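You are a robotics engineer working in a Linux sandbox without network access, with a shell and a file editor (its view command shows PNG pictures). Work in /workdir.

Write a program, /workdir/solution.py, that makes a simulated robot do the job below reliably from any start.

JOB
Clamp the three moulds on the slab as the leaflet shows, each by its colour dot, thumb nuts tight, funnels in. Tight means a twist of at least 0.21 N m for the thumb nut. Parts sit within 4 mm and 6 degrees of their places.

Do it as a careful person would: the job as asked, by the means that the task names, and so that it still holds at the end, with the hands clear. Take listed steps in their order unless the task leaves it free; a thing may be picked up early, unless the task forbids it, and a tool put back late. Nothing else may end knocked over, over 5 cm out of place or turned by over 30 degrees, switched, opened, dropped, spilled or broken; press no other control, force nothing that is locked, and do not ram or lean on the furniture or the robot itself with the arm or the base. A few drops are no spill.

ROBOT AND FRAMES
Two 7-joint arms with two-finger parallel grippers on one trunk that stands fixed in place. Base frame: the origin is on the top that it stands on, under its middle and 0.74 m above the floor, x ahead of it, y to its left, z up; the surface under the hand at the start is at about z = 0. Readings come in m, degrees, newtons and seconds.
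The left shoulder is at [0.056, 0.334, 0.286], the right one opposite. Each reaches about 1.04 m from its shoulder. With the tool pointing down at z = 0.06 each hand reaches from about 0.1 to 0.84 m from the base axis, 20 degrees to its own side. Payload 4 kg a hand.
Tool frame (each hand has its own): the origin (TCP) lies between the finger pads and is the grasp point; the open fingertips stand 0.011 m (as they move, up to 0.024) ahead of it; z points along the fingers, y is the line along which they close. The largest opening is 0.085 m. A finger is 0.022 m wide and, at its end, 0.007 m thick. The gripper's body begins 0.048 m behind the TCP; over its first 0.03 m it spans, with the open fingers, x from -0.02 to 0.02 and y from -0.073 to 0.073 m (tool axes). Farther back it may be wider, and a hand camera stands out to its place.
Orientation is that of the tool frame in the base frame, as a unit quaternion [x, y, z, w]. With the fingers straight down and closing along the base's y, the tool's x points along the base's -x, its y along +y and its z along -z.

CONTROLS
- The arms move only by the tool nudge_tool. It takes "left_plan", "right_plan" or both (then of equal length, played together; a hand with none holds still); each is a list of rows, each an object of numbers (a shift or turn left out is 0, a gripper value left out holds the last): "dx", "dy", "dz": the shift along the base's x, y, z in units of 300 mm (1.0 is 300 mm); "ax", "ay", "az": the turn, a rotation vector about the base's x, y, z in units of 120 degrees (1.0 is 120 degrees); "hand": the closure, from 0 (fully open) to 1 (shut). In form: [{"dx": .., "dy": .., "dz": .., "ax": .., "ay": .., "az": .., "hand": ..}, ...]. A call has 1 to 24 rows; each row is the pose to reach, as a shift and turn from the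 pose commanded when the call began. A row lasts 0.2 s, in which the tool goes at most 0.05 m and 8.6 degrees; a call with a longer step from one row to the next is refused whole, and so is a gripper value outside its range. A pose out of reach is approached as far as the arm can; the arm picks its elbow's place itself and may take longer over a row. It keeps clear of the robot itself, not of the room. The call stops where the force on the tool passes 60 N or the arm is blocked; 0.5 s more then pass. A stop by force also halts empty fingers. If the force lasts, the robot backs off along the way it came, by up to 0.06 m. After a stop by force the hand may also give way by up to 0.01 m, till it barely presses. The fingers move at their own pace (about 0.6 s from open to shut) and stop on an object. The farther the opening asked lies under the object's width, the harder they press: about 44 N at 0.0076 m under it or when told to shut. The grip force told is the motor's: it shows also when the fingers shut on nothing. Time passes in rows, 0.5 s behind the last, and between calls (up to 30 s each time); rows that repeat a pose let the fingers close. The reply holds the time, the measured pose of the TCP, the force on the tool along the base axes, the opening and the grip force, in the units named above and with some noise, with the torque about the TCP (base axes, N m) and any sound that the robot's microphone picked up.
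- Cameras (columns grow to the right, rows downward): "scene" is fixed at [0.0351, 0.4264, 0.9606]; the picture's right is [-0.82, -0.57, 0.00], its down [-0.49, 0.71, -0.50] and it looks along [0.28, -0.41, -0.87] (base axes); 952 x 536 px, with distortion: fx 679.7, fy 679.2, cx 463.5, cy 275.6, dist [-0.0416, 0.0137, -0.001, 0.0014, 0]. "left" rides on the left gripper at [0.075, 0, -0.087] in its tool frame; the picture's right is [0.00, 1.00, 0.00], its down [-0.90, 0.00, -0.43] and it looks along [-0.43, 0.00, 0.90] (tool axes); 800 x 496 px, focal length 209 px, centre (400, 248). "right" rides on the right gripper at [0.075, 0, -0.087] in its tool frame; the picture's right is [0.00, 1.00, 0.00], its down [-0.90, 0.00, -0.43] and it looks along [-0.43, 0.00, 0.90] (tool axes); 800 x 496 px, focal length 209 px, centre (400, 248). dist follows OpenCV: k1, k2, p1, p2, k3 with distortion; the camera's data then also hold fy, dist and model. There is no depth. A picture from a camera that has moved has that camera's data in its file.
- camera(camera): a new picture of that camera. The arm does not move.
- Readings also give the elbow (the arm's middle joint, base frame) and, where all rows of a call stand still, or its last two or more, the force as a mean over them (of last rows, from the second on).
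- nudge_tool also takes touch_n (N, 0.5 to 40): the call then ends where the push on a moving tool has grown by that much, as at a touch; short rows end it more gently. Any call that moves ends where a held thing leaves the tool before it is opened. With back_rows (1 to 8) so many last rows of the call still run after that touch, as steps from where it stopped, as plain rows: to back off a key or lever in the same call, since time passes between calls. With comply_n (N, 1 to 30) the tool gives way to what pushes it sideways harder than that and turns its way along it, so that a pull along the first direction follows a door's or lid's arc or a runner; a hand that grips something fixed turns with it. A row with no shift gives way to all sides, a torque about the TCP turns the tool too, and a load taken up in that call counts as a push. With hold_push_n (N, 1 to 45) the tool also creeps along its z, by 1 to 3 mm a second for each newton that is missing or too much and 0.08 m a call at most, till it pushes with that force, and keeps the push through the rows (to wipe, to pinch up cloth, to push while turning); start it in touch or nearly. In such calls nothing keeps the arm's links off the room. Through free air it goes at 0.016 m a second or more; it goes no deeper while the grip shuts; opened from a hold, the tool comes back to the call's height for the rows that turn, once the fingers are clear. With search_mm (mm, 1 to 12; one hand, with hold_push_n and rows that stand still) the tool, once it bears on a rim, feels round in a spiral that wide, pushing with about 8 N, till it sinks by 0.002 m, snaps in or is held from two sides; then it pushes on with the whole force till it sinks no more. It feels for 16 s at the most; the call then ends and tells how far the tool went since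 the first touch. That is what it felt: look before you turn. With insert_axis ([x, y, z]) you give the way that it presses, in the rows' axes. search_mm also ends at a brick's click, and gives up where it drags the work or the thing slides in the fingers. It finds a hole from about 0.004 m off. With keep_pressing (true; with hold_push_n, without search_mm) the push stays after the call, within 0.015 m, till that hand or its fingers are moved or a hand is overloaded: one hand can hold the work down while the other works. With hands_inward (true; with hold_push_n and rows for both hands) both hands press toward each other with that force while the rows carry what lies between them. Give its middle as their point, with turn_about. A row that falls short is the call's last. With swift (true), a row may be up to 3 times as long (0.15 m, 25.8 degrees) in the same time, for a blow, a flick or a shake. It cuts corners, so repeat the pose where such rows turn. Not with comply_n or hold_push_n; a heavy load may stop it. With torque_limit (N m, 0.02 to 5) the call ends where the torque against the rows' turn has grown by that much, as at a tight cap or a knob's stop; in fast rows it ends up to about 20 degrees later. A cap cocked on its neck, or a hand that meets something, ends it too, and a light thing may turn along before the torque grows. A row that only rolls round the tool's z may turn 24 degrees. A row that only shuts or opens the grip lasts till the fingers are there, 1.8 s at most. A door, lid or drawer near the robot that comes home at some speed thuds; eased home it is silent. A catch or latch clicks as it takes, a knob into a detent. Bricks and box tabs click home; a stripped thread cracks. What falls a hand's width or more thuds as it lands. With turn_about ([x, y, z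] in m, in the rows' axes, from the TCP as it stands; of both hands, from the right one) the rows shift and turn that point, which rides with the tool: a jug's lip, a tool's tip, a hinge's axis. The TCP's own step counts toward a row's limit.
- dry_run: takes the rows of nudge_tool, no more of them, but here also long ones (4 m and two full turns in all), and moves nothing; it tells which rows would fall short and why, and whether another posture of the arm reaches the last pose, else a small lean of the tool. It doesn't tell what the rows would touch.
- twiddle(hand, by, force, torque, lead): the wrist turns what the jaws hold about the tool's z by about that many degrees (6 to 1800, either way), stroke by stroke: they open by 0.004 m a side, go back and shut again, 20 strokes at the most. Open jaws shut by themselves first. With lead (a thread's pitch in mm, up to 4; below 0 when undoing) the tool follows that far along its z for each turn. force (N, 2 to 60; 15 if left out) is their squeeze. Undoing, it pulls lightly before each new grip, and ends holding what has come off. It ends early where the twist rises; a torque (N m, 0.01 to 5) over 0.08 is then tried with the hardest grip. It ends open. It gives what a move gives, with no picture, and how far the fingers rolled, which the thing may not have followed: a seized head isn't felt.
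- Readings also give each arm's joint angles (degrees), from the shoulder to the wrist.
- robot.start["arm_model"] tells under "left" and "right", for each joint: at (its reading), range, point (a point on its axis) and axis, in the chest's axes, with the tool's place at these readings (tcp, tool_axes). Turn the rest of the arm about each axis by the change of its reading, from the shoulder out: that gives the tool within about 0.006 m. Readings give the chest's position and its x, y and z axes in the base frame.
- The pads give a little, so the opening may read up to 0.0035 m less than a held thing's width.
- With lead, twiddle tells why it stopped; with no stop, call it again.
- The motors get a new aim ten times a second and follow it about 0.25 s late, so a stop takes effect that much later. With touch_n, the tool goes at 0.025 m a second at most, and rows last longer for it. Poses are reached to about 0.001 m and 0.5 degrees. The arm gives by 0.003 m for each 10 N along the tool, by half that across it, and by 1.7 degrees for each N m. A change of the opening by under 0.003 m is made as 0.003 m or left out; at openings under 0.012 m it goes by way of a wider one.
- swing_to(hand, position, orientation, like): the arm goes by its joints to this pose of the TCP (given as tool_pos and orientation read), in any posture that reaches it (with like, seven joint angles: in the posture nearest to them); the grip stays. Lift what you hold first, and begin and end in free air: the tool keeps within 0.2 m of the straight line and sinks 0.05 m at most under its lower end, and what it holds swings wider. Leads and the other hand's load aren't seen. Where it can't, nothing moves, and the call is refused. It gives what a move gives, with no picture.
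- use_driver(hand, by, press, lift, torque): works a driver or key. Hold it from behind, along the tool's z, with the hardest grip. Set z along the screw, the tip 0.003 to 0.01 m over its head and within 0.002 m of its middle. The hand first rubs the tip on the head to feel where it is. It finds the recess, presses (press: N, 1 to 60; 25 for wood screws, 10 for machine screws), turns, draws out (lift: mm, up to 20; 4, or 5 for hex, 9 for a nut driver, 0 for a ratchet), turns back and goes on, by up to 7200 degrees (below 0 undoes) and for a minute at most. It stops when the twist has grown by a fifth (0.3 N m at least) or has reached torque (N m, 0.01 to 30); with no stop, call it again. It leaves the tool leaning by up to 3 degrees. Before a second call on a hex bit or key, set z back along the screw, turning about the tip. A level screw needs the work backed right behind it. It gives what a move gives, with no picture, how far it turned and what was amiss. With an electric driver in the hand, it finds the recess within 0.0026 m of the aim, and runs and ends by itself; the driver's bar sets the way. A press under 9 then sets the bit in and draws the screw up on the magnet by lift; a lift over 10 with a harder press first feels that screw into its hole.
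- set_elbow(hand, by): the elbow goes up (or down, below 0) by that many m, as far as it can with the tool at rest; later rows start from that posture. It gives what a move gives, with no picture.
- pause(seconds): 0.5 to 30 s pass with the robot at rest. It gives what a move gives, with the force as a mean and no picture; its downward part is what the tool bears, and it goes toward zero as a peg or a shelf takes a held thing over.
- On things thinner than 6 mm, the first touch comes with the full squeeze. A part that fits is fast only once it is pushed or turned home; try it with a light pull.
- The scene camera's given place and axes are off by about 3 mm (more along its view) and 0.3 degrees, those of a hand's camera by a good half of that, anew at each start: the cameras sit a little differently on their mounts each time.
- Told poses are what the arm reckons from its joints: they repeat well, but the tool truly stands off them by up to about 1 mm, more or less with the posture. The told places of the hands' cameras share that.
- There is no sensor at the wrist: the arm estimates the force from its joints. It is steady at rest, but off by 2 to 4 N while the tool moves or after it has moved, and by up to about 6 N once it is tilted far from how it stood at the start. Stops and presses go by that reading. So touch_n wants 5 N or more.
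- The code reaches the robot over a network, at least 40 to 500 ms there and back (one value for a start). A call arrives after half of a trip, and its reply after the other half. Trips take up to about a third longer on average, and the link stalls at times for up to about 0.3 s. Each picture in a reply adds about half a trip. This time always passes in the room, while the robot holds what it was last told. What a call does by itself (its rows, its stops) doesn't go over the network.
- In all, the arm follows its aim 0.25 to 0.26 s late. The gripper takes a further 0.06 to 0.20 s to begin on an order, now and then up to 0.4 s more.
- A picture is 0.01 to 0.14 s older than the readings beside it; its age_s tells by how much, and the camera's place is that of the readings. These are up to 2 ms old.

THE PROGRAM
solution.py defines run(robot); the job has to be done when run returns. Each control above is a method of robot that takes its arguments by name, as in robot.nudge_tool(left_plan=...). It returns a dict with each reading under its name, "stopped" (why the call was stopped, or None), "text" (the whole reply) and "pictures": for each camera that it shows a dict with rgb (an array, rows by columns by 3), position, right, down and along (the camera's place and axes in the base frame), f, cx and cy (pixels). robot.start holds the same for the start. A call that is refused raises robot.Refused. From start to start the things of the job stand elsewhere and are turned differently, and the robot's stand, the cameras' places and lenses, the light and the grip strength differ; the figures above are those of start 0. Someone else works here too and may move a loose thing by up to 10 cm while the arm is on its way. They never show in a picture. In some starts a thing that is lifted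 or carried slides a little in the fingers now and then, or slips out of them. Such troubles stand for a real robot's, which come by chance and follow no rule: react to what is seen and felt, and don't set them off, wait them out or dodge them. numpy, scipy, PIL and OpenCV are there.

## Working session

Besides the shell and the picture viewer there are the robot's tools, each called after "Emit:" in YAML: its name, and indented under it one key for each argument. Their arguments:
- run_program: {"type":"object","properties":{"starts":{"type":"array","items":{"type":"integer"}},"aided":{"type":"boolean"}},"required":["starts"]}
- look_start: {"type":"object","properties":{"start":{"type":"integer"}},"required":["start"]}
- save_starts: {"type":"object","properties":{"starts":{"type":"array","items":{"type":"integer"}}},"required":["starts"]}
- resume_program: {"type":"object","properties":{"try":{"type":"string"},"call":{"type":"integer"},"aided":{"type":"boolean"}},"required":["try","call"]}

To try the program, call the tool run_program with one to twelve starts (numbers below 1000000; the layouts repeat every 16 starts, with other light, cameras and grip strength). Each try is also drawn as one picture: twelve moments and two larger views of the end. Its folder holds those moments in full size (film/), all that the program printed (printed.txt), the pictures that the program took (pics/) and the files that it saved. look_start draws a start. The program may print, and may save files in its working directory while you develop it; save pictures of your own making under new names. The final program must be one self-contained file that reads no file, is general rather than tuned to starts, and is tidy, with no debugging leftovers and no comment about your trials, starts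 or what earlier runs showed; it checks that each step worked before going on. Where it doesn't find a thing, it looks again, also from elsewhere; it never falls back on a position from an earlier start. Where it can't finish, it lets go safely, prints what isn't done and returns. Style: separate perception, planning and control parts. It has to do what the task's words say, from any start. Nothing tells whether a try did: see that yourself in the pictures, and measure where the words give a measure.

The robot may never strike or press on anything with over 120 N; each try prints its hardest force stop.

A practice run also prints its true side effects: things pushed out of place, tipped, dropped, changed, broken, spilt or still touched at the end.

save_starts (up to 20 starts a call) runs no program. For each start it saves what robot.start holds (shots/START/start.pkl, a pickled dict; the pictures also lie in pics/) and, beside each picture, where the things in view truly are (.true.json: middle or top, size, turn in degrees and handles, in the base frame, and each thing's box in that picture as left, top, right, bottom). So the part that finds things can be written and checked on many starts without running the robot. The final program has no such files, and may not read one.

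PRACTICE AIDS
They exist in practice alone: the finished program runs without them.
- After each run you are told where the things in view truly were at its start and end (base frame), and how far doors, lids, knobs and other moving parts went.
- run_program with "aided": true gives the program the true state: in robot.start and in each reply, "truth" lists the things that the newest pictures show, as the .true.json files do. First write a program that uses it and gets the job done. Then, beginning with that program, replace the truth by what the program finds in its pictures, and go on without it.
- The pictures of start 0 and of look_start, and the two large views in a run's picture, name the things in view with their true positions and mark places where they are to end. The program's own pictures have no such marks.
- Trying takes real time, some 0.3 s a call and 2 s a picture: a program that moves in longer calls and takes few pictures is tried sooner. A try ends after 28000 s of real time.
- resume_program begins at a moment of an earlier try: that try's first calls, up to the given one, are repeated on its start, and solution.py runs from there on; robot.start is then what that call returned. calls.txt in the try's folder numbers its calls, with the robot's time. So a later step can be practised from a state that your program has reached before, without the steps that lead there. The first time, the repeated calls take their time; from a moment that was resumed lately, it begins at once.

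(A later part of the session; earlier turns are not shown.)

```bash
cd /workdir; cat dev/measure.py dev/shapes_dev.py dev/rect.py dev/basic.py dev/truth.py; ls runs/007_start160 shots/0
```

```text
exec(open('src/00_header.py').read()); exec(open('src/10_geometry.py').read()); exec(open('dev/shapes_dev.py').read())
import pickle, inspect
def cam(p):
    R=Rotation.from_matrix(np.column_stack([p['right'],p['down'],p['along']])).as_matrix(); return pose(p['position'],R)
def pj(T,X,p):
    c=apply(inverse(T),X); return c[:,:2]/np.maximum(c[:,2:],1e-3)*p['f']+[p['cx']-.5,p['cy']-.5]
def meas(p,T,O,shape,rng):
    e=shape.outline(apply(inverse(O),T[:3,3])); P=apply(O,e[:,:3]); u=pj(T,P,p); t=unit(pj(T,apply(O,e[:,:3]+1e-4*e[:,3:6]),p)-u); n=t[:,::-1]*[1,-1]
    s=np.arange(-rng-1,rng+1.01,0.25); m=(u[:,None]+s[None,:,None]*n[:,None]).astype(np.float32)
    pr=cv2.remap(p['img'],m[...,0],m[...,1],cv2.INTER_CUBIC); g=np.linalg.norm(pr[:,4:]-pr[:,:-4],axis=2); s=s[2:-2]
    k=np.clip((g*np.exp(-.5*(s/rng)**2)).argmax(1),2,len(s)-3); i=np.arange(len(u))
    for _ in range(2): k=np.clip(k+np.stack([g[i,k-1],g[i,k],g[i,k+1]]).argmax(0)-1,2,len(s)-3)
    a,b,c=g[i,k-2],g[i,k],g[i,k+2]; off=s[k]+0.5*np.clip(0.5*(a-c)/np.minimum(a-2*b+c,-1e-6),-1,1)
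    ok=(b>4)&(u[:,0]>3)&(u[:,0]<796)&(u[:,1]>3)&(u[:,1]<268)
    return e[ok],u[ok]+off[ok,None]*n[ok],n[ok]
def solve(items,mounts,fixed=(),verbose=True,freez=False,ranges=(5,4,3,2,2,1.5,1.5,1.5)):
    # items: (name, maker, [pics], pose6, free dims); per-camera mount correction and base offset
    x={}
    for name,mk,pics,p6,free in items:
        d={k:v.default for k,v in inspect.signature(mk).parameters.items()}
        for k in free: x[(mk.__name__,k)]=d[k]
        for i in range(6): x[(name,i)]=p6[i]
        for p in pics:
            p['img']=cv2.GaussianBlur(p['rgb'].astype(np.float32),(0,0),0.6)
            for i in range(6): x[(p['key'],i)]=mounts.get((p['key'],i),0.)
    keys=list(x); v=np.array([x[k] for k in keys]); v0=v.copy(); ix={k:i for i,k in enumerate(keys)}
    sig=np.array([ (1e-6 if k in fixed else 0.003 if isinstance(k[1],str) else (0.0016 if k[1]<3 else 0.004) if k[0].startswith('cam') else 1e-6 if (k[1] in (2,3,4) and not k[0].startswith('ly')) else 0.1) for k in keys])
    def state(v,it,p):
        name,mk,pics,p6,free=it
        O=twist(np.array([v[ix[(name,i)]] for i in range(6)])); T=cam(p)@twist(np.array([v[ix[(p['key'],i)]] for i in range(6)]))
        return O,T
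    for rng in ranges:
        rows=[];res=[];tag=[]
        for it in items:
            name,mk,pics,p6,free=it; dims={k:v[ix[(mk.__name__,k)]] for k in free}; sh=mk(**dims)
            alts={k:mk(**{**dims,k:dims[k]+2e-5}) for k in free}
            for p in pics:
                O,T=state(v,it,p); e,obs,n=meas(p,T,O,sh,rng)
                if not len(e): continue
                f=lambda O,T,P:((pj(T,apply(O,P),p)-obs)*n).sum(1)
                r=f(O,T,e[:,:3]); J=np.zeros((len(r),len(v)))
                for k in [(name,i) for i in range(6)]+[(p['key'],i) for i in range(6)]:
                    w=v.copy(); w[ix[k]]+=1e-5; J[:,ix[k]]=(f(*state(w,it,p),e[:,:3])-r)/1e-5
                for k in free:
                    e2=alts[k].outline(apply(inverse(O),T[:3,3])); D=np.linalg.norm(e[:,None,:3]-e2[None,:,:3],axis=2); j=D.argmin(1)
                    J[:,ix[(mk.__name__,k)]]=np.where(D.min(1)<1e-4,(f(O,T,e2[j,:3])-r)/2e-5,0)
                rows.append(J);res.append(r);tag+= [name]*len(r)
        J=np.vstack(rows); r=np.concatenate(res); d=np.zeros(len(v))
        for _ in range(4):
            w=1/(1+((r+J@d)/(rng*0.3))**2)**2/0.5**2
            H=J.T@(J*w[:,None])+np.diag(1/sig**2); d=-np.linalg.solve(H,J.T@(w*r)+(v-v0)/sig**2)
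        v=v+d
    sd=np.sqrt(np.diag(np.linalg.inv(H))); tag=np.array(tag)
    for it in items:
        rr=r[tag==it[0]]; print(it[0],'n',len(rr),'med|r| %.2f'%np.median(np.abs(rr)),np.round([v[ix[(it[0],i)]]*(1e3 if i<3 else 57.3) for i in range(6)],1),{k:'%.2f±%.2f'%(v[ix[(it[1].__name__,k)]]*1e3,sd[ix[(it[1].__name__,k)]]*1e3) for k in it[4]})
    for c in sorted({k[0] for k in keys if k[0].startswith('cam')}): print(c,np.round([v[ix[(c,i)]]*(1e3 if i<3 else 57.3) for i in range(6)],2))
    return dict(zip(keys,v))
S=pickle.load(open('runs/003_start9/shots9.pkl','rb')); B=pickle.load(open('runs/005_start9/shots9b.pkl','rb')); C,_=pickle.load(open('runs/006_start9/shots9c.pkl','rb'))
for i,p in enumerate(S): p['key']='camL' if i<19 else 'camR'
for p in B+C: p['key']='camL' if p['side']=='left' else 'camR'
P=lambda x,y,a,z=0:[x,y,z,0,0,np.radians(a)]
if __name__=='__main__':
  solve([('slab',slab,S[15:19]+B[:9]+B[11:12],P(.264,-.016,-93),['T','dy','dx','dr','sx','sr']),
   ('frame',frame,S[12:18]+B[1:8],P(.136,.013,93),['T','pl','pw','pitch','H','hx','hr','ql','qw','W']),
   ('pb',block,S[:3]+B[11:12],P(.402,.016,163),['T','L','W']),('bb',block,S[3:6],P(.41,.198,142),['T','L','W']),('yb',block,S[6:9],P(.484,.393,-143),['T','L','W']),
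   ('pc',cover,S[9:12]+S[15:18],P(.311,.199,-50),['T','hr','L','W']),
   ('bar',bar,S[25:32],P(.309,-.233,-2),['T','hx','p','hr','hr2','W']),('holder',holder,S[25:30],P(.354,-.306,10),['T','p','hr','W']),
   ('nut',nut,S[19:22]+C[1:3],P(.329,-.395,86),['r','a','lo','hi','hr']),('nut2',nut,S[22:24]+C[0:3],P(.249,-.442,122),['r','a','lo','hi','hr']),
   ('fun',funnel,S[22:25]+C[0:3],P(.238,-.383,0),['R','H','z1','r2','z2','z3','r4']),('lyfun',funnel,S[28:30],P(.413,-.295,0,.011),[])],{})
class Shape:
    """A part's rigid outline: sharp edges, turned profiles and the solids that fill it."""

    def __init__(self, material):
        self.material = material
        self.solids, self.profiles = [], []
        self.edges = np.zeros((0, 13))  # point, tangent, both faces' normals, seen on its face

    def add_edge(self, points, tangents, first, second, marked=False):
        columns = np.broadcast_arrays(points, tangents, first, second)
        flags = np.full((len(points), 1), float(marked))
        self.edges = np.vstack([self.edges, np.hstack(columns + (flags,))])

    def add_line(self, start, end, first, second, marked=False):
        start, end = np.array(start, float), np.array(end, float)
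        length = np.linalg.norm(end - start)
        count = int(np.clip(length / 0.003, 2, 50))
        shares = np.linspace(0.002 / length, 1 - 0.002 / length, count)[:, None]
        self.add_edge(start + shares * (end - start), unit(end - start), first, second, marked)

    def add_box(self, xs, ys, zs, hollow=False, on_face=False):
        """A block, or with hollow a pocket through; on_face leaves out the edges of its foot."""
        spans = (xs, ys, zs)
        for axis in range(3):
            a, b = [other for other in range(3) if other != axis]
            for i, j in itertools.product((0, 1), repeat=2):
                if (hollow and axis == 2) or (on_face and axis != 2 and j == 0):
                    continue
                ends = np.zeros((2, 3))
                ends[:, axis], ends[:, a], ends[:, b] = spans[axis], spans[a][i], spans[b][j]
                first = np.eye(3)[a] * (2 * i - 1) * (-1 if hollow else 1)
                self.add_line(*ends, first, np.eye(3)[b] * (2 * j - 1))
        if not hollow:
            self.solids.append(Solid.box(*spans))

    def add_hole(self, centre, radius, facing=Z):
        ring = circle(1.0, 16)
        self.add_edge(centre + radius * ring, np.cross(Z, ring), facing, -ring, True)

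    def add_prism(self, ring, low, high):
        tangents = unit(np.roll(ring, -1, 0) - np.roll(ring, 1, 0))
        for height, facing in ((low, -Z), (high, Z)):
            self.add_edge(ring + height * Z, tangents, facing, np.cross(tangents, Z))

    def add_turned(self, profile, centre=(0, 0, 0)):
        """A body of revolution; the profile lists (radius, height) from the foot up."""
        profile, centre = np.array(profile, float), np.array(centre, float)
        self.profiles.append((profile, centre))

    def outline(self, eye):
        """Points and tangents of the edges that show from the eye, with the way out of the part."""
        point, tangent, first, second, marked = np.split(self.edges, [3, 6, 9, 12], axis=1)
        view = unit(eye - point)
        facing_first, facing_second = (first * view).sum(1), (second * view).sum(1)
        shown = np.where(marked[:, 0] > 0, facing_first > 0.15, facing_first * facing_second < 0)
        outward = np.where(marked > 0, second, first + second)
        found = [np.hstack([point, tangent, outward, marked])[shown]]
        for profile, centre in self.profiles:
            found += [self.flanks(low, high, centre, eye) for low, high in zip(profile, profile[1:])]
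        found = np.vstack(found)
        hidden = np.zeros(len(found), bool)
        for solid in self.solids:
            hidden |= solid.hides(eye, found[:, :3], -0.0003)
        return found[~hidden]

    @staticmethod
    def flanks(low, high, centre, eye):
        """The two lines along which the eye grazes one cone of a turned profile."""
        (outward, upward), offset = unit([high[1] - low[1], low[0] - high[0]]), eye - centre
        count = int(np.linalg.norm(high - low) / 0.002)
        if outward < 0.1 or count < 2:
            return np.zeros((0, 10))
        cosine = (low[0] - upward * (offset[2] - low[1]) / outward) / max(np.hypot(*offset[:2]), 1e-6)
        if abs(cosine) > 0.98:
            return np.zeros((0, 10))
        rows = []
        for side in (-1, 1):
            bearing = np.arctan2(offset[1], offset[0]) + side * np.arccos(cosine)
            radial = np.array([np.cos(bearing), np.sin(bearing), 0])
            start, end = (centre + radius * radial + height * Z for radius, height in (low, high))
            for share in np.linspace(0.1, 0.9, count):
                rows.append(np.r_[start + share * (end - start), unit(end - start), outward * radial + upward * Z, 0])
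        return np.array(rows)

def sym(a): return (-a/2,a/2)
def slab(L=.31,W=.11,T=.02,dy=-.04,dx=.06,dr=.008,sx=.122,sr=.004):
    s=Shape('slab'); s.add_box(sym(L),sym(W),(0,T))
    for x in (-dx,0,dx): s.add_hole(np.array([x,dy,T]),dr)
    for x in (-sx,sx):
        s.add_turned([(sr,T+0.005),(sr,0.07)],(x,0,0)); s.solids.append(Solid.rod((x,0,T),(x,0,.09),sr))
    return s
def frame(L=.276,W=.054,T=.012,pl=.0512,pw=.0432,pitch=.06,H=.046,hx=.122,hr=.0045,ql=.026,qw=.032):
    s=Shape('wood'); s.add_box(sym(L),sym(W),(0,T)); s.solids=[]
    for x in (-pitch,0,pitch): s.add_box((x-pl/2,x+pl/2),sym(pw),(0,T),hollow=True)
    for g in (-1,1):
        s.add_box((g*hx-ql/2,g*hx+ql/2),sym(qw),(T,H),on_face=True); s.add_hole(np.array([g*hx,0,H]),hr)
        s.solids+=[Solid.box(sym(L),(g*pw/2,g*W/2),(0,T)),Solid.box((g*pl/2,g*(pitch-pl/2)),sym(W),(0,T)),Solid.box((g*(pitch+pl/2),g*L/2),sym(W),(0,T))]
    return s
def block(L=.05,W=.042,T=.024):
    s=Shape('c'); s.add_box(sym(L),sym(W),(0,T)); return s
def cover(L=.05,W=.042,T=.022,hr=.007):
    s=Shape('c'); s.add_box(sym(L),sym(W),(0,T)); s.add_hole(np.array([0,0,T]),hr); return s
def bar(L=.276,W=.032,T=.012,hx=.122,p=.06,hr=.0045,hr2=.0045):
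    s=Shape('c'); s.add_box(sym(L),sym(W),(0,T))
    for x in (-p,0,p): s.add_hole(np.array([x,0,T]),hr)
    for x in (-hx,hx): s.add_hole(np.array([x,0,T]),hr2)
    return s
def holder(L=.17,W=.044,T=.027,p=.06,hr=.0047):
    s=Shape('c'); s.add_box(sym(L),sym(W),(0,T))
    for x in (-p,0,p): s.add_hole(np.array([x,0,T]),hr)
    return s
def nut(r=.0145,a=.001,lo=.005,hi=.017,hr=.0042):
    s=Shape('c'); ring=circle(1.,48); th=np.arctan2(ring[:,1],ring[:,0])
    s.add_prism(ring*(r+a*np.cos(6*th))[:,None],lo,hi); s.add_hole(np.array([0,0,hi]),hr); s.solids.append(Solid.rod((0,0,lo),(0,0,hi),r-a)); return s
def funnel(R=.018,H=.044,z1=.032,r2=.008,z2=.018,z3=.012,r4=.004):
    s=Shape('c'); pr=[(r4,0),(r4,z3),(r2,z3),(r2,z2),(R,z1),(R,H)]; s.add_turned(pr)
    ring=circle(1.,40); t=np.cross(Z,ring); cone=unit((z1-z2)*ring-(R-r2)*Z)
    s.add_edge(ring*R+H*Z,t,Z,ring); s.add_edge(ring*R+z1*Z,t,cone,ring)
    ring=ring[::2]; t=t[::2]
    s.add_edge(ring*r2+z3*Z,t,-Z,ring); s.add_edge(ring[::2]*r4,t[::2],-Z,ring[::2])
    s.solids=[Solid.rod((0,0,z1),(0,0,H),R),Solid.rod((0,0,z3),(0,0,z1),r2),Solid.rod((0,0,0),(0,0,z3),r4),Solid.rod((0,0,(z1+z2)/2),(0,0,z1),(R+r2)/2)]
    return s
import numpy as np, cv2, pickle
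def proj(p,X):
    d=X-p['position']; c=np.stack([d@p['right'],d@p['down'],d@p['along']],-1)
    x,y=c[...,0]/c[...,2],c[...,1]/c[...,2]
    if p.get('dist') is not None:
        k1,k2,p1,p2,k3=p['dist']; r=x*x+y*y; g=1+r*(k1+r*(k2+r*k3))
        x,y=x*g+2*p1*x*y+p2*(r+2*x*x),y*g+p1*(r+2*y*y)+2*p2*x*y
    return np.stack([p['f']*x+p['cx'],p.get('fy',p['f'])*y+p['cy']],-1)
def rect(p,o,u,v,ur,vr,res,grid,gam=0.7):
    a=np.arange(ur[0],ur[1],res); b=np.arange(vr[1],vr[0],-res)
    X=np.array(o)+a[None,:,None]*np.array(u)+b[:,None,None]*np.array(v)
    m=(proj(p,X)-0.5).astype(np.float32)
    im=cv2.remap(p['rgb'][:,:,::-1].copy(),m[...,0],m[...,1],cv2.INTER_CUBIC)
    im=(255*(im/255.)**gam).astype(np.uint8); ov=im.copy()
    for g in np.arange(np.ceil(ur[0]/grid),ur[1]/grid):
        x=int((g*grid-ur[0])/res); cv2.line(ov,(x,0),(x,len(b)),(0,0,255) if g==0 else (255,255,0),1); cv2.putText(im,'%d'%round(g*grid*1e3),(x+2,12),0,0.35,(0,0,255))
    for g in np.arange(np.ceil(vr[0]/grid),vr[1]/grid):
        y=int((vr[1]-g*grid)/res); cv2.line(ov,(0,y),(len(a),y),(0,0,255) if g==0 else (255,255,0),1); cv2.putText(im,'%d'%round(g*grid*1e3),(2,y-2),0,0.35,(0,0,255))
    return cv2.addWeighted(im,0.7,ov,0.3,0)
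import numpy as np, time, pickle, cv2
from scipy.spatial.transform import Rotation as Rot
def down(yaw):
    return Rot.from_euler('z',yaw,degrees=True)*Rot.from_quat([0,1,0,0])
class A:
    def __init__(s,robot,side):
        s.r=robot; s.side=side; s.last=robot.start; s.sync()
    def sync(s):
        s.p=np.array(s.last[s.side+'_tool_pos']); s.R=Rot.from_quat(s.last[s.side+'_orientation'])
    def go(s,p=None,R=None,hand=None,step=0.045,astep=8,hold=0,**kw):
        p=s.p if p is None else np.array(p,float); R=s.R if R is None else R
        while True:
            d=p-s.p; rv=(R*s.R.inv()).as_rotvec(degrees=True)
            n=max(1,int(np.ceil(max(np.linalg.norm(d)/step,np.linalg.norm(rv)/astep))))
            m=min(n,24-hold); rows=[]
            for i in range(1,m+1):
                f=i/n
                r=dict(zip(('dx','dy','dz','ax','ay','az'),map(float,list(d*f/0.3)+list(rv*f/120))))
                if hand is not None: r['hand']=hand
                rows.append(r)
            rows+= [rows[-1]]*hold
            s.last=s.r.nudge_tool(**{s.side+'_plan':rows},**kw)
            if s.last['stopped']:
                print('STOP',s.last['stopped']); s.sync(); return s.last
            s.p=s.p+d*m/n; s.R=Rot.from_rotvec(rv*m/n,degrees=True)*s.R
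            if m==n: return s.last
import json
def truth(s):
    th={}
    for c in ['scene','left','right']:
        for t in json.load(open(f'/workdir/shots/{s}/pics/000_{c}.true.json'))['things']:
            th[(t['name'],tuple(t['centre']))]=t
    return th
runs/007_start160:
calls.txt
data.pkl
film
film.png
pics
printed.txt
solution.py

shots/0:
pics
start.pkl
```

Emit:
run_program:
  starts: [162,164,165,166,167,168,169,170,172,173,174,175]
  aided: true

```text
start 162: the program ran to its end; ended at 96 s after 57 calls; force stops 0; side effects: none; picture: runs/008_start162/film.png
truly, at the start (base frame, m): clamping slab middle [0.298, -0.081, 0.045], turned -90.0 degrees; pocket frame middle [0.209, 0.153, 0.023], turned -173.0 degrees; clamp bar middle [0.37, -0.281, 0.006], turned -1.0 degrees; pink mould block middle [0.417, 0.078, 0.015], turned 37.0 degrees; pink mould cover middle [0.212, 0.289, 0.011], turned -126.0 degrees; small funnel middle [0.256, -0.278, 0.034], turned 111.0 degrees; blue mould block middle [0.333, 0.292, 0.015], turned 44.0 degrees; blue mould cover middle [0.386, 0.432, 0.011], turned 84.0 degrees; small funnel middle [0.362, -0.279, 0.034], turned -92.0 degrees; yellow mould block middle [0.558, 0.206, 0.015], turned -42.0 degrees; yellow mould cover middle [0.313, 0.476, 0.011], turned 90.0 degrees; small funnel middle [0.453, -0.398, 0.012], turned -53.0 degrees; thumb nut middle [0.276, -0.443, 0.009], turned -134.0 degrees; thumb nut middle [0.489, -0.497, 0.009], turned -31.0 degrees; funnel holder middle [0.366, -0.358, 0.014], turned -84.0 degrees; leaflet middle [0.672, -0.171, 0.133], turned -89.0 degrees
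truly, at the end (base frame, m): clamping slab middle [0.298, -0.081, 0.045], turned -90.0 degrees; pocket frame middle [0.209, 0.153, 0.023], turned -173.0 degrees; clamp bar middle [0.37, -0.281, 0.006], turned -1.0 degrees; pink mould block middle [0.417, 0.078, 0.015], turned 37.0 degrees; pink mould cover middle [0.212, 0.289, 0.011], turned -126.0 degrees; small funnel middle [0.256, -0.278, 0.034], turned 111.0 degrees; blue mould block middle [0.333, 0.292, 0.015], turned 44.0 degrees; blue mould cover middle [0.386, 0.432, 0.011], turned 84.0 degrees; small funnel middle [0.362, -0.279, 0.034], turned -92.0 degrees; yellow mould block middle [0.558, 0.206, 0.015], turned -42.0 degrees; yellow mould cover middle [0.313, 0.476, 0.011], turned 90.0 degrees; small funnel middle [0.453, -0.398, 0.012], turned -53.0 degrees; thumb nut middle [0.276, -0.443, 0.009], turned -134.0 degrees; thumb nut middle [0.489, -0.497, 0.009], turned -31.0 degrees; funnel holder middle [0.366, -0.358, 0.014], turned -84.0 degrees
survey done 32.1
{'name': 'orange marmalade jar', 'centre': [0.66, -0.61, 0.052], 'size': [0.072, 0.072, 0.103], 'yaw': -107.0, 'tilt': 0, 'foot_top_z': [0.0, 0.103]}
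{'name': 'wood stain tin', 'centre': [0.68, 0.45, 0.059], 'size': [0.108, 0.108, 0.118], 'yaw': -78.0, 'tilt': 0, 'foot_top_z': [0.0, 0.118]}
0.2 0.068; 0.35 0.0551; 0.5 0.0421; 0.65 0.03; 0.8 0.0173;

start 164: the program ran to its end; ended at 121 s after 55 calls; force stops 0; side effects: none; picture: runs/008_start164/film.png
truly, at the start (base frame, m): clamping slab middle [0.272, 0.069, 0.045], turned 176.0 degrees; pocket frame middle [0.134, 0.526, 0.023], turned -67.0 degrees; clamp bar middle [0.389, -0.34, 0.006], turned 12.0 degrees; pink mould block middle [0.412, 0.312, 0.015], turned 70.0 degrees; pink mould cover middle [0.287, 0.244, 0.011], turned 17.0 degrees; small funnel middle [0.198, -0.066, 0.022], turned -172.0 degrees; blue mould block middle [0.423, 0.491, 0.015], turned 99.0 degrees; blue mould cover middle [0.453, 0.572, 0.011], turned 83.0 degrees; small funnel middle [0.292, -0.048, 0.022], turned 170.0 degrees; yellow mould block middle [0.155, 0.241, 0.015], turned -142.0 degrees; yellow mould cover middle [0.327, 0.556, 0.011], turned 6.0 degrees; small funnel middle [0.325, -0.157, 0.022], turned -146.0 degrees; thumb nut middle [0.175, -0.218, 0.009], turned -136.0 degrees; thumb nut middle [0.461, -0.15, 0.009], turned -99.0 degrees; leaflet middle [0.591, 0.096, 0.133], turned -89.0 degrees; funnel holder middle [0.32, -0.12, 0.014], turned -90.0 degrees
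truly, at the end (base frame, m): clamping slab middle [0.272, 0.069, 0.045], turned 176.0 degrees; pocket frame middle [0.134, 0.526, 0.023], turned -67.0 degrees; clamp bar middle [0.389, -0.34, 0.006], turned 12.0 degrees; pink mould block middle [0.412, 0.312, 0.015], turned 70.0 degrees; pink mould cover middle [0.287, 0.244, 0.011], turned 17.0 degrees; small funnel middle [0.198, -0.066, 0.022], turned -172.0 degrees; blue mould block middle [0.423, 0.491, 0.015], turned 99.0 degrees; blue mould cover middle [0.453, 0.572, 0.011], turned 83.0 degrees; small funnel middle [0.292, -0.048, 0.022], turned 170.0 degrees; yellow mould block middle [0.155, 0.241, 0.015], turned -142.0 degrees; yellow mould cover middle [0.327, 0.556, 0.011], turned 6.0 degrees; small funnel middle [0.325, -0.157, 0.022], turned -146.0 degrees; thumb nut middle [0.175, -0.218, 0.009], turned -136.0 degrees; thumb nut middle [0.461, -0.15, 0.009], turned -99.0 degrees
survey done 40.6
{'name': 'wood stain tin', 'centre': [0.63, 0.7, 0.059], 'size': [0.108, 0.108, 0.118], 'yaw': -78.0, 'tilt': 0, 'foot_top_z': [0.0, 0.118]}
{'name': 'orange marmalade jar', 'centre': [0.61, -0.36, 0.052], 'size': [0.072, 0.072, 0.103], 'yaw': -107.0, 'tilt': 0, 'foot_top_z': [0.0, 0.103]}
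cannot view yellow block
0.2 0.068; 0.35 0.0552; 0.5 0.042; 0.65 0.03; 0.8 0.0172;

start 165: the program ran to its end; ended at 97 s after 57 calls; force stops 0; side effects: none; picture: runs/008_start165/film.png
truly, at the start (base frame, m): clamping slab middle [0.229, 0.057, 0.045], turned -46.0 degrees; pocket frame middle [0.454, 0.151, 0.023], turned -90.0 degrees; clamp bar middle [0.252, -0.146, 0.006], turned -1.0 degrees; pink mould block middle [0.365, 0.287, 0.015], turned -22.0 degrees; pink mould cover middle [0.206, 0.42, 0.011], turned 41.0 degrees; blue mould block middle [0.359, 0.396, 0.015], turned -131.0 degrees; blue mould cover middle [0.258, 0.276, 0.011], turned -10.0 degrees; small funnel middle [0.308, -0.243, 0.033], turned -87.0 degrees; yellow mould block middle [0.649, 0.39, 0.015], turned 69.0 degrees; yellow mould cover middle [0.237, 0.568, 0.011], turned 165.0 degrees; small funnel middle [0.412, -0.273, 0.022], turned -169.0 degrees; thumb nut middle [0.359, -0.374, 0.009], turned -173.0 degrees; leaflet middle [0.651, -0.048, 0.133], turned -89.0 degrees; wood stain tin middle [0.68, 0.55, 0.059], turned -78.0 degrees; funnel holder middle [0.308, -0.243, 0.014], turned -87.0 degrees
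truly, at the end (base frame, m): clamping slab middle [0.229, 0.057, 0.045], turned -46.0 degrees; pocket frame middle [0.446, 0.203, 0.023], turned -89.0 degrees; clamp bar middle [0.252, -0.146, 0.006], turned -1.0 degrees; pink mould block middle [0.365, 0.287, 0.015], turned -22.0 degrees; pink mould cover middle [0.206, 0.42, 0.011], turned 41.0 degrees; blue mould block middle [0.359, 0.396, 0.015], turned -131.0 degrees; blue mould cover middle [0.258, 0.276, 0.011], turned -10.0 degrees; small funnel middle [0.308, -0.243, 0.033], turned -87.0 degrees; yellow mould block middle [0.649, 0.39, 0.015], turned 69.0 degrees; yellow mould cover middle [0.237, 0.568, 0.011], turned 165.0 degrees; small funnel middle [0.412, -0.273, 0.022], turned -169.0 degrees; thumb nut middle [0.182, -0.419, 0.009], turned -119.0 degrees; thumb nut middle [0.359, -0.374, 0.009], turned -173.0 degrees
survey done 31.5
{'name': 'wood stain tin', 'centre': [0.68, 0.55, 0.059], 'size': [0.108, 0.108, 0.118], 'yaw': -78.0, 'tilt': 0, 'foot_top_z': [0.0, 0.118]}
{'name': 'orange marmalade jar', 'centre': [0.66, -0.51, 0.052], 'size': [0.072, 0.072, 0.103], 'yaw': -107.0, 'tilt': 0, 'foot_top_z': [0.0, 0.103]}
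0.2 0.0684; 0.35 0.0551; 0.5 0.0426; 0.65 0.0293; 0.8 0.0171;

start 166: the program ran to its end; ended at 100 s after 56 calls; force stops 0; side effects: none; picture: runs/008_start166/film.png
truly, at the start (base frame, m): clamping slab middle [0.272, 0.144, 0.045], turned 122.0 degrees; pocket frame middle [0.335, 0.36, 0.023], turned 2.0 degrees; clamp bar middle [0.378, -0.066, 0.006], turned 6.0 degrees; pink mould block middle [0.487, 0.158, 0.015], turned -141.0 degrees; pink mould cover middle [0.142, 0.628, 0.011], turned -29.0 degrees; small funnel middle [0.29, -0.243, 0.022], turned 59.0 degrees; blue mould block middle [0.587, 0.388, 0.015], turned -87.0 degrees; blue mould cover middle [0.45, 0.471, 0.011], turned 133.0 degrees; small funnel middle [0.361, -0.229, 0.022], turned 3.0 degrees; yellow mould block middle [0.475, 0.258, 0.015], turned -167.0 degrees; yellow mould cover middle [0.295, 0.455, 0.011], turned 148.0 degrees; small funnel middle [0.52, -0.224, 0.022], turned -80.0 degrees; thumb nut middle [0.446, -0.362, 0.009], turned -106.0 degrees; thumb nut middle [0.602, -0.257, 0.009], turned -152.0 degrees; funnel holder middle [0.37, -0.17, 0.014], turned -90.0 degrees; leaflet middle [0.648, 0.077, 0.133], turned -87.0 degrees
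truly, at the end (base frame, m): clamping slab middle [0.272, 0.144, 0.045], turned 122.0 degrees; pocket frame middle [0.335, 0.36, 0.023], turned 2.0 degrees; clamp bar middle [0.378, -0.066, 0.006], turned 6.0 degrees; pink mould block middle [0.487, 0.158, 0.015], turned -141.0 degrees; small funnel middle [0.29, -0.243, 0.022], turned 59.0 degrees; blue mould block middle [0.587, 0.388, 0.015], turned -87.0 degrees; blue mould cover middle [0.45, 0.471, 0.011], turned 133.0 degrees; small funnel middle [0.361, -0.229, 0.022], turned 3.0 degrees; yellow mould block middle [0.475, 0.258, 0.015], turned -167.0 degrees; yellow mould cover middle [0.295, 0.455, 0.011], turned 148.0 degrees; small funnel middle [0.52, -0.224, 0.022], turned -80.0 degrees; thumb nut middle [0.446, -0.362, 0.009], turned -106.0 degrees; thumb nut middle [0.602, -0.257, 0.009], turned -152.0 degrees
survey done 35.0
{'name': 'wood stain tin', 'centre': [0.68, 0.65, 0.059], 'size': [0.108, 0.108, 0.118], 'yaw': -78.0, 'tilt': 0, 'foot_top_z': [0.0, 0.118]}
{'name': 'orange marmalade jar', 'centre': [0.66, -0.41, 0.052], 'size': [0.072, 0.072, 0.103], 'yaw': -107.0, 'tilt': 0, 'foot_top_z': [0.0, 0.103]}
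0.2 0.0681; 0.35 0.0552; 0.5 0.0421; 0.65 0.0299; 0.8 0.0173;

start 167: the program ran to its end; ended at 104 s after 58 calls; force stops 0; side effects: none; picture: runs/008_start167/film.png
truly, at the start (base frame, m): clamping slab middle [0.34, -0.033, 0.045], turned -173.0 degrees; pocket frame middle [0.396, 0.218, 0.023], turned 55.0 degrees; clamp bar middle [0.534, -0.165, 0.006], turned -9.0 degrees; pink mould block middle [0.374, 0.581, 0.015], turned 140.0 degrees; pink mould cover middle [0.259, 0.403, 0.011], turned -124.0 degrees; small funnel middle [0.185, -0.226, 0.012], turned -170.0 degrees; blue mould block middle [0.451, 0.417, 0.015], turned 154.0 degrees; blue mould cover middle [0.233, 0.577, 0.011], turned 93.0 degrees; small funnel middle [0.346, -0.281, 0.022], turned -72.0 degrees; yellow mould block middle [0.244, 0.178, 0.015], turned 39.0 degrees; yellow mould cover middle [0.56, 0.402, 0.011], turned 137.0 degrees; small funnel middle [0.341, -0.2, 0.033], turned -89.0 degrees; thumb nut middle [0.211, -0.274, 0.009], turned 15.0 degrees; thumb nut middle [0.42, -0.421, 0.009], turned 103.0 degrees; funnel holder middle [0.281, -0.201, 0.014], turned -89.0 degrees; leaflet middle [0.65, 0.123, 0.133], turned -86.0 degrees
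truly, at the end (base frame, m): clamping slab middle [0.34, -0.033, 0.045], turned -173.0 degrees; pocket frame middle [0.396, 0.218, 0.023], turned 55.0 degrees; clamp bar middle [0.534, -0.165, 0.006], turned -9.0 degrees; pink mould block middle [0.374, 0.581, 0.015], turned 140.0 degrees; pink mould cover middle [0.259, 0.403, 0.011], turned -124.0 degrees; small funnel middle [0.185, -0.226, 0.012], turned -170.0 degrees; blue mould block middle [0.451, 0.417, 0.015], turned 154.0 degrees; blue mould cover middle [0.233, 0.577, 0.011], turned 93.0 degrees; small funnel middle [0.346, -0.281, 0.022], turned -72.0 degrees; yellow mould block middle [0.244, 0.178, 0.015], turned 39.0 degrees; yellow mould cover middle [0.56, 0.402, 0.011], turned 137.0 degrees; small funnel middle [0.341, -0.2, 0.033], turned -89.0 degrees; thumb nut middle [0.211, -0.274, 0.009], turned 15.0 degrees; thumb nut middle [0.42, -0.421, 0.009], turned 103.0 degrees
survey done 34.4
{'name': 'wood stain tin', 'centre': [0.68, 0.6, 0.059], 'size': [0.108, 0.108, 0.118], 'yaw': -78.0, 'tilt': 0, 'foot_top_z': [0.0, 0.118]}
{'name': 'orange marmalade jar', 'centre': [0.66, -0.46, 0.052], 'size': [0.072, 0.072, 0.103], 'yaw': -107.0, 'tilt': 0, 'foot_top_z': [0.0, 0.103]}
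0.2 0.0684; 0.35 0.0553; 0.5 0.0424; 0.65 0.0293; 0.8 0.0172;

start 168: the program ran to its end; ended at 105 s after 55 calls; force stops 0; side effects: none; picture: runs/008_start168/film.png
truly, at the start (base frame, m): clamping slab middle [0.334, 0.11, 0.045], turned 32.0 degrees; pocket frame middle [0.393, 0.327, 0.023], turned 6.0 degrees; clamp bar middle [0.37, -0.062, 0.006], turned 1.0 degrees; pink mould block middle [0.161, 0.325, 0.015], turned 166.0 degrees; pink mould cover middle [0.628, 0.523, 0.011], turned -33.0 degrees; small funnel middle [0.399, -0.221, 0.022], turned -95.0 degrees; blue mould block middle [0.482, 0.428, 0.015], turned -151.0 degrees; blue mould cover middle [0.357, 0.635, 0.011], turned 119.0 degrees; small funnel middle [0.34, -0.066, 0.034], turned -66.0 degrees; yellow mould block middle [0.357, 0.426, 0.015], turned 37.0 degrees; yellow mould cover middle [0.146, 0.443, 0.011], turned -90.0 degrees; small funnel middle [0.402, -0.096, 0.022], turned -127.0 degrees; thumb nut middle [0.301, -0.214, 0.009], turned -25.0 degrees; thumb nut middle [0.458, -0.287, 0.009], turned -59.0 degrees; wood stain tin middle [0.68, 0.65, 0.059], turned -78.0 degrees; leaflet middle [0.657, 0.121, 0.133], turned -87.0 degrees
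truly, at the end (base frame, m): clamping slab middle [0.334, 0.11, 0.045], turned 32.0 degrees; pocket frame middle [0.393, 0.327, 0.023], turned 6.0 degrees; clamp bar middle [0.37, -0.062, 0.006], turned 1.0 degrees; pink mould block middle [0.161, 0.325, 0.015], turned 166.0 degrees; pink mould cover middle [0.628, 0.523, 0.011], turned -33.0 degrees; small funnel middle [0.399, -0.221, 0.022], turned -95.0 degrees; blue mould block middle [0.482, 0.428, 0.015], turned -151.0 degrees; blue mould cover middle [0.357, 0.635, 0.011], turned 119.0 degrees; small funnel middle [0.34, -0.066, 0.034], turned -66.0 degrees; yellow mould block middle [0.357, 0.426, 0.015], turned 37.0 degrees; yellow mould cover middle [0.146, 0.443, 0.011], turned -90.0 degrees; small funnel middle [0.402, -0.096, 0.022], turned -127.0 degrees; thumb nut middle [0.301, -0.214, 0.009], turned -25.0 degrees; thumb nut middle [0.458, -0.287, 0.009], turned -59.0 degrees
survey done 36.6
{'name': 'wood stain tin', 'centre': [0.68, 0.65, 0.059], 'size': [0.108, 0.108, 0.118], 'yaw': -78.0, 'tilt': 0, 'foot_top_z': [0.0, 0.118]}
{'name': 'orange marmalade jar', 'centre': [0.66, -0.41, 0.052], 'size': [0.072, 0.072, 0.103], 'yaw': -107.0, 'tilt': 0, 'foot_top_z': [0.0, 0.103]}
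0.2 0.0684; 0.35 0.0553; 0.5 0.0425; 0.65 0.0304; 0.8 0.0173;

start 169: the program ran to its end; ended at 97 s after 55 calls; force stops 0; side effects: none; picture: runs/008_start169/film.png
truly, at the start (base frame, m): clamping slab middle [0.264, -0.016, 0.045], turned -93.0 degrees; pocket frame middle [0.136, 0.013, 0.023], turned 93.0 degrees; clamp bar middle [0.309, -0.233, 0.006], turned -2.0 degrees; pink mould block middle [0.402, 0.016, 0.015], turned 163.0 degrees; pink mould cover middle [0.311, 0.199, 0.011], turned -50.0 degrees; small funnel middle [0.238, -0.383, 0.022], turned 18.0 degrees; blue mould block middle [0.41, 0.198, 0.015], turned 142.0 degrees; blue mould cover middle [0.341, 0.327, 0.011], turned 118.0 degrees; small funnel middle [0.295, -0.281, 0.012], turned -79.0 degrees; yellow mould block middle [0.484, 0.393, 0.015], turned -143.0 degrees; yellow mould cover middle [0.188, 0.227, 0.011], turned -111.0 degrees; small funnel middle [0.413, -0.295, 0.033], turned -80.0 degrees; thumb nut middle [0.249, -0.442, 0.009], turned 122.0 degrees; thumb nut middle [0.329, -0.395, 0.009], turned 86.0 degrees; wood stain tin middle [0.63, 0.5, 0.059], turned -78.0 degrees; leaflet middle [0.601, 0.014, 0.133], turned -97.0 degrees
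truly, at the end (base frame, m): clamping slab middle [0.264, -0.016, 0.045], turned -93.0 degrees; pocket frame middle [0.136, 0.013, 0.023], turned 93.0 degrees; clamp bar middle [0.309, -0.233, 0.006], turned -2.0 degrees; pink mould block middle [0.402, 0.016, 0.015], turned 163.0 degrees; pink mould cover middle [0.311, 0.199, 0.011], turned -50.0 degrees; small funnel middle [0.238, -0.383, 0.022], turned 18.0 degrees; blue mould block middle [0.41, 0.198, 0.015], turned 142.0 degrees; blue mould cover middle [0.341, 0.327, 0.011], turned 118.0 degrees; small funnel middle [0.295, -0.281, 0.012], turned -79.0 degrees; yellow mould block middle [0.484, 0.393, 0.015], turned -143.0 degrees; yellow mould cover middle [0.188, 0.227, 0.011], turned -111.0 degrees; small funnel middle [0.413, -0.295, 0.033], turned -80.0 degrees; thumb nut middle [0.249, -0.442, 0.009], turned 122.0 degrees; thumb nut middle [0.329, -0.395, 0.009], turned 86.0 degrees; lid middle [0.61, -0.56, 0.1], turned -107.0 degrees; funnel holder middle [0.354, -0.306, 0.014], turned -80.0 degrees
survey done 32.2
{'name': 'wood stain tin', 'centre': [0.63, 0.5, 0.059], 'size': [0.108, 0.108, 0.118], 'yaw': -78.0, 'tilt': 0, 'foot_top_z': [0.0, 0.118]}
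{'name': 'orange marmalade jar', 'centre': [0.61, -0.56, 0.052], 'size': [0.072, 0.072, 0.103], 'yaw': -107.0, 'tilt': 0, 'foot_top_z': [0.0, 0.103]}
cannot view frame
0.2 0.068; 0.35 0.0553; 0.5 0.042; 0.65 0.0299; 0.8 0.0172;

start 170: the program ran to its end; ended at 105 s after 56 calls; force stops 0; side effects: none; picture: runs/008_start170/film.png
truly, at the start (base frame, m): clamping slab middle [0.199, 0.07, 0.045], turned -94.0 degrees; pocket frame middle [0.32, 0.277, 0.023], turned 2.0 degrees; clamp bar middle [0.386, -0.144, 0.006], turned 3.0 degrees; pink mould block middle [0.35, 0.382, 0.015], turned 158.0 degrees; pink mould cover middle [0.456, 0.567, 0.011], turned -43.0 degrees; small funnel middle [0.242, -0.144, 0.022], turned -61.0 degrees; blue mould block middle [0.55, 0.409, 0.015], turned 114.0 degrees; blue mould cover middle [0.15, 0.484, 0.011], turned -97.0 degrees; small funnel middle [0.389, -0.158, 0.034], turned -5.0 degrees; yellow mould block middle [0.33, 0.187, 0.015], turned 75.0 degrees; yellow mould cover middle [0.236, 0.42, 0.011], turned 139.0 degrees; small funnel middle [0.463, -0.146, 0.034], turned -88.0 degrees; thumb nut middle [0.145, -0.179, 0.009], turned -119.0 degrees; thumb nut middle [0.403, -0.295, 0.009], turned -79.0 degrees; leaflet middle [0.66, 0.004, 0.133], turned -89.0 degrees; funnel holder middle [0.37, -0.22, 0.014], turned -90.0 degrees
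truly, at the end (base frame, m): clamping slab middle [0.199, 0.07, 0.045], turned -94.0 degrees; pocket frame middle [0.406, 0.289, 0.023], turned 3.0 degrees; clamp bar middle [0.386, -0.144, 0.006], turned 3.0 degrees; pink mould block middle [0.35, 0.382, 0.015], turned 158.0 degrees; pink mould cover middle [0.456, 0.567, 0.011], turned -43.0 degrees; small funnel middle [0.242, -0.144, 0.022], turned -61.0 degrees; blue mould block middle [0.55, 0.409, 0.015], turned 114.0 degrees; blue mould cover middle [0.15, 0.484, 0.011], turned -97.0 degrees; small funnel middle [0.389, -0.158, 0.034], turned -5.0 degrees; yellow mould block middle [0.33, 0.187, 0.015], turned 75.0 degrees; yellow mould cover middle [0.236, 0.42, 0.011], turned 139.0 degrees; small funnel middle [0.463, -0.146, 0.034], turned -88.0 degrees; thumb nut middle [0.145, -0.179, 0.009], turned -119.0 degrees; thumb nut middle [0.403, -0.295, 0.009], turned -79.0 degrees
survey done 33.5
{'name': 'wood stain tin', 'centre': [0.68, 0.6, 0.059], 'size': [0.108, 0.108, 0.118], 'yaw': -78.0, 'tilt': 0, 'foot_top_z': [0.0, 0.118]}
{'name': 'orange marmalade jar', 'centre': [0.66, -0.46, 0.052], 'size': [0.072, 0.072, 0.103], 'yaw': -107.0, 'tilt': 0, 'foot_top_z': [0.0, 0.103]}
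0.2 0.0683; 0.35 0.0551; 0.5 0.0424; 0.65 0.0292; 0.8 0.0173;

start 172: the program ran to its end; ended at 103 s after 59 calls; force stops 0; side effects: none; picture: runs/008_start172/film.png
truly, at the start (base frame, m): clamping slab middle [0.218, 0.005, 0.045], turned -43.0 degrees; pocket frame middle [0.463, 0.017, 0.023], turned 95.0 degrees; clamp bar middle [0.252, -0.223, 0.006], turned 167.0 degrees; pink mould block middle [0.522, 0.393, 0.015], turned 146.0 degrees; pink mould cover middle [0.511, 0.303, 0.011], turned -81.0 degrees; small funnel middle [0.26, -0.376, 0.022], turned -98.0 degrees; blue mould block middle [0.238, 0.336, 0.015], turned -12.0 degrees; blue mould cover middle [0.122, 0.212, 0.011], turned 79.0 degrees; small funnel middle [0.371, -0.365, 0.033], turned -91.0 degrees; yellow mould block middle [0.44, 0.243, 0.015], turned 89.0 degrees; yellow mould cover middle [0.326, 0.326, 0.011], turned -80.0 degrees; small funnel middle [0.44, -0.318, 0.022], turned 112.0 degrees; thumb nut middle [0.398, -0.461, 0.009], turned 37.0 degrees; thumb nut middle [0.489, -0.467, 0.009], turned 71.0 degrees; leaflet middle [0.639, -0.13, 0.133], turned -91.0 degrees; wood stain tin middle [0.68, 0.45, 0.059], turned -78.0 degrees
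truly, at the end (base frame, m): clamping slab middle [0.218, 0.005, 0.045], turned -43.0 degrees; pocket frame middle [0.463, 0.017, 0.023], turned 95.0 degrees; clamp bar middle [0.252, -0.223, 0.006], turned 167.0 degrees; pink mould block middle [0.522, 0.393, 0.015], turned 146.0 degrees; pink mould cover middle [0.511, 0.303, 0.011], turned -81.0 degrees; small funnel middle [0.26, -0.376, 0.022], turned -98.0 degrees; blue mould block middle [0.238, 0.336, 0.015], turned -12.0 degrees; blue mould cover middle [0.122, 0.212, 0.011], turned 79.0 degrees; small funnel middle [0.371, -0.365, 0.033], turned -91.0 degrees; yellow mould block middle [0.44, 0.243, 0.015], turned 89.0 degrees; yellow mould cover middle [0.326, 0.326, 0.011], turned -80.0 degrees; small funnel middle [0.44, -0.318, 0.022], turned 112.0 degrees; thumb nut middle [0.398, -0.461, 0.009], turned 37.0 degrees; thumb nut middle [0.489, -0.467, 0.009], turned 71.0 degrees; funnel holder middle [0.371, -0.365, 0.014], turned -91.0 degrees
survey done 31.8
{'name': 'wood stain tin', 'centre': [0.68, 0.45, 0.059], 'size': [0.108, 0.108, 0.118], 'yaw': -78.0, 'tilt': 0, 'foot_top_z': [0.0, 0.118]}
{'name': 'orange marmalade jar', 'centre': [0.66, -0.61, 0.052], 'size': [0.072, 0.072, 0.103], 'yaw': -107.0, 'tilt': 0, 'foot_top_z': [0.0, 0.103]}
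0.2 0.068; 0.35 0.0552; 0.5 0.042; 0.65 0.03; 0.8 0.0172;

start 173: the program ran to its end; ended at 104 s after 59 calls; force stops 0; side effects: none; picture: runs/008_start173/film.png
truly, at the start (base frame, m): clamping slab middle [0.45, 0.117, 0.045], turned -91.0 degrees; pocket frame middle [0.675, 0.258, 0.023], turned -178.0 degrees; clamp bar middle [0.287, 0.114, 0.006], turned 105.0 degrees; pink mould block middle [0.438, -0.101, 0.015], turned -21.0 degrees; pink mould cover middle [0.821, -0.188, 0.011], turned -27.0 degrees; small funnel middle [0.104, 0.035, 0.022], turned -126.0 degrees; blue mould block middle [0.593, 0.026, 0.015], turned 142.0 degrees; blue mould cover middle [0.727, -0.108, 0.011], turned 156.0 degrees; small funnel middle [0.187, -0.052, 0.033], turned -177.0 degrees; yellow mould block middle [0.659, -0.185, 0.015], turned -3.0 degrees; yellow mould cover middle [0.783, 0.088, 0.011], turned -7.0 degrees; small funnel middle [0.149, -0.162, 0.012], turned 134.0 degrees; thumb nut middle [0.123, 0.113, 0.009], turned 146.0 degrees; thumb nut middle [0.056, -0.103, 0.009], turned -40.0 degrees; leaflet middle [0.527, -0.319, 0.133], turned -180.0 degrees; funnel holder middle [0.187, -0.052, 0.014], turned -177.0 degrees
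truly, at the end (base frame, m): clamping slab middle [0.45, 0.117, 0.045], turned -91.0 degrees; pocket frame middle [0.675, 0.258, 0.023], turned -178.0 degrees; clamp bar middle [0.287, 0.114, 0.006], turned 105.0 degrees; pink mould block middle [0.438, -0.101, 0.015], turned -21.0 degrees; pink mould cover middle [0.821, -0.188, 0.011], turned -27.0 degrees; small funnel middle [0.104, 0.035, 0.022], turned -126.0 degrees; blue mould block middle [0.593, 0.026, 0.015], turned 142.0 degrees; blue mould cover middle [0.727, -0.108, 0.011], turned 156.0 degrees; small funnel middle [0.187, -0.052, 0.033], turned -177.0 degrees; yellow mould block middle [0.659, -0.185, 0.015], turned -3.0 degrees; yellow mould cover middle [0.783, 0.088, 0.011], turned -7.0 degrees; small funnel middle [0.149, -0.162, 0.012], turned 134.0 degrees; thumb nut middle [0.123, 0.113, 0.009], turned 146.0 degrees; thumb nut middle [0.056, -0.103, 0.009], turned -40.0 degrees
survey done 29.8
no route
0.2 0.068; 0.35 0.0553; 0.5 0.0424; 0.65 0.0304; 0.8 0.0172;

start 174: the program ran to its end; ended at 123 s after 57 calls; force stops 0; side effects: none; picture: runs/008_start174/film.png
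truly, at the start (base frame, m): clamping slab middle [0.193, 0.071, 0.045], turned -75.0 degrees; pocket frame middle [0.371, 0.034, 0.023], turned -83.0 degrees; clamp bar middle [0.409, -0.16, 0.006], turned -5.0 degrees; pink mould block middle [0.644, 0.272, 0.015], turned -68.0 degrees; pink mould cover middle [0.358, 0.48, 0.011], turned 153.0 degrees; small funnel middle [0.341, -0.16, 0.034], turned -180.0 degrees; blue mould block middle [0.456, 0.369, 0.015], turned 89.0 degrees; blue mould cover middle [0.334, 0.382, 0.011], turned -27.0 degrees; small funnel middle [0.409, -0.238, 0.022], turned -97.0 degrees; yellow mould block middle [0.33, 0.287, 0.015], turned -138.0 degrees; yellow mould cover middle [0.615, 0.428, 0.011], turned 84.0 degrees; small funnel middle [0.52, -0.23, 0.022], turned 126.0 degrees; thumb nut middle [0.231, -0.334, 0.009], turned 169.0 degrees; thumb nut middle [0.505, -0.294, 0.009], turned 119.0 degrees; leaflet middle [0.683, 0.006, 0.133], turned -90.0 degrees; wood stain tin middle [0.68, 0.55, 0.059], turned -78.0 degrees
truly, at the end (base frame, m): clamping slab middle [0.193, 0.071, 0.045], turned -75.0 degrees; pocket frame middle [0.371, 0.034, 0.023], turned -83.0 degrees; clamp bar middle [0.409, -0.16, 0.006], turned -5.0 degrees; pink mould block middle [0.644, 0.272, 0.015], turned -68.0 degrees; pink mould cover middle [0.358, 0.48, 0.011], turned 153.0 degrees; small funnel middle [0.341, -0.16, 0.034], turned -180.0 degrees; blue mould block middle [0.456, 0.369, 0.015], turned 89.0 degrees; blue mould cover middle [0.334, 0.382, 0.011], turned -27.0 degrees; small funnel middle [0.409, -0.238, 0.022], turned -97.0 degrees; yellow mould block middle [0.33, 0.287, 0.015], turned -138.0 degrees; yellow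 mould cover middle [0.615, 0.428, 0.011], turned 84.0 degrees; small funnel middle [0.52, -0.23, 0.022], turned 126.0 degrees; thumb nut middle [0.231, -0.334, 0.009], turned 169.0 degrees; thumb nut middle [0.505, -0.294, 0.009], turned 119.0 degrees
survey done 35.9
{'name': 'wood stain tin', 'centre': [0.68, 0.55, 0.059], 'size': [0.108, 0.108, 0.118], 'yaw': -78.0, 'tilt': 0, 'foot_top_z': [0.0, 0.118]}
{'name': 'orange marmalade jar', 'centre': [0.66, -0.51, 0.052], 'size': [0.072, 0.072, 0.103], 'yaw': -107.0, 'tilt': 0, 'foot_top_z': [0.0, 0.103]}
0.2 0.0684; 0.35 0.0553; 0.5 0.0424; 0.65 0.0293; 0.8 0.0173;

start 175: the program ran to its end; ended at 94 s after 53 calls; force stops 0; side effects: none; picture: runs/008_start175/film.png
truly, at the start (base frame, m): clamping slab middle [0.281, -0.114, 0.045], turned -158.0 degrees; pocket frame middle [0.289, 0.083, 0.023], turned 9.0 degrees; clamp bar middle [0.386, -0.312, 0.006], turned 10.0 degrees; pink mould block middle [0.317, 0.328, 0.015], turned -50.0 degrees; pink mould cover middle [0.411, 0.26, 0.011], turned 109.0 degrees; small funnel middle [0.27, -0.338, 0.034], turned -159.0 degrees; blue mould block middle [0.488, 0.099, 0.015], turned 149.0 degrees; blue mould cover middle [0.116, 0.217, 0.011], turned 18.0 degrees; small funnel middle [0.394, -0.313, 0.034], turned 23.0 degrees; yellow mould block middle [0.299, 0.199, 0.015], turned 49.0 degrees; yellow mould cover middle [0.479, 0.434, 0.011], turned 58.0 degrees; small funnel middle [0.486, -0.336, 0.022], turned 41.0 degrees; thumb nut middle [0.133, -0.282, 0.009], turned -111.0 degrees; thumb nut middle [0.36, -0.494, 0.009], turned -137.0 degrees; leaflet middle [0.678, -0.1, 0.133], turned -91.0 degrees; funnel holder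 middle [0.396, -0.397, 0.014], turned -80.0 degrees
truly, at the end (base frame, m): clamping slab middle [0.281, -0.114, 0.045], turned -158.0 degrees; pocket frame middle [0.289, 0.083, 0.023], turned 9.0 degrees; clamp bar middle [0.386, -0.312, 0.006], turned 10.0 degrees; pink mould block middle [0.317, 0.328, 0.015], turned -50.0 degrees; pink mould cover middle [0.411, 0.26, 0.011], turned 109.0 degrees; small funnel middle [0.27, -0.338, 0.034], turned -159.0 degrees; blue mould block middle [0.488, 0.099, 0.015], turned 149.0 degrees; blue mould cover middle [0.116, 0.217, 0.011], turned 18.0 degrees; small funnel middle [0.394, -0.313, 0.034], turned 23.0 degrees; yellow mould block middle [0.299, 0.199, 0.015], turned 49.0 degrees; yellow mould cover middle [0.479, 0.434, 0.011], turned 58.0 degrees; small funnel middle [0.486, -0.336, 0.022], turned 41.0 degrees; thumb nut middle [0.133, -0.282, 0.009], turned -111.0 degrees; thumb nut middle [0.36, -0.494, 0.009], turned -137.0 degrees; funnel holder middle [0.396, -0.397, 0.014], turned -80.0 degrees
survey done 29.7
{'name': 'orange marmalade jar', 'centre': [0.66, -0.61, 0.052], 'size': [0.072, 0.072, 0.103], 'yaw': -107.0, 'tilt': 0, 'foot_top_z': [0.0, 0.103]}
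{'name': 'wood stain tin', 'centre': [0.68, 0.45, 0.059], 'size': [0.108, 0.108, 0.118], 'yaw': -78.0, 'tilt': 0, 'foot_top_z': [0.0, 0.118]}
cannot view blue cover
cannot view nut
0.2 0.068; 0.35 0.0552; 0.5 0.042; 0.65 0.03; 0.8 0.0172;
```

```bash
cd /workdir; cat > dev/data.py <<'E'
import pickle, glob, re
def load(s):
    return pickle.load(open(glob.glob(f'/workdir/runs/00[78]_start{s}/data.pkl')[0],'rb'))
E
cat > /tmp/sheet.py <<'E'
import sys; sys.path.insert(0,'/workdir/dev')
from data import *; import cv2, numpy as np
ims=[]
for s in map(int,sys.argv[1:]):
    d=load(s); sv=[p for p in d['shots'] if p['tag']=='survey' and p['cam']!='scene']
    r=[p['rgb'][:290] for p in sv]
    while len(r)<8: r.append(r[0]*0)
    ims.append(np.vstack([np.hstack(r[i:i+2]) for i in range(0,8,2)]))
cv2.imwrite('/tmp/sheet.png',np.hstack(ims)[:,:,::-1])
E
python3 /tmp/sheet.py 162
```

```text
(no output)
```

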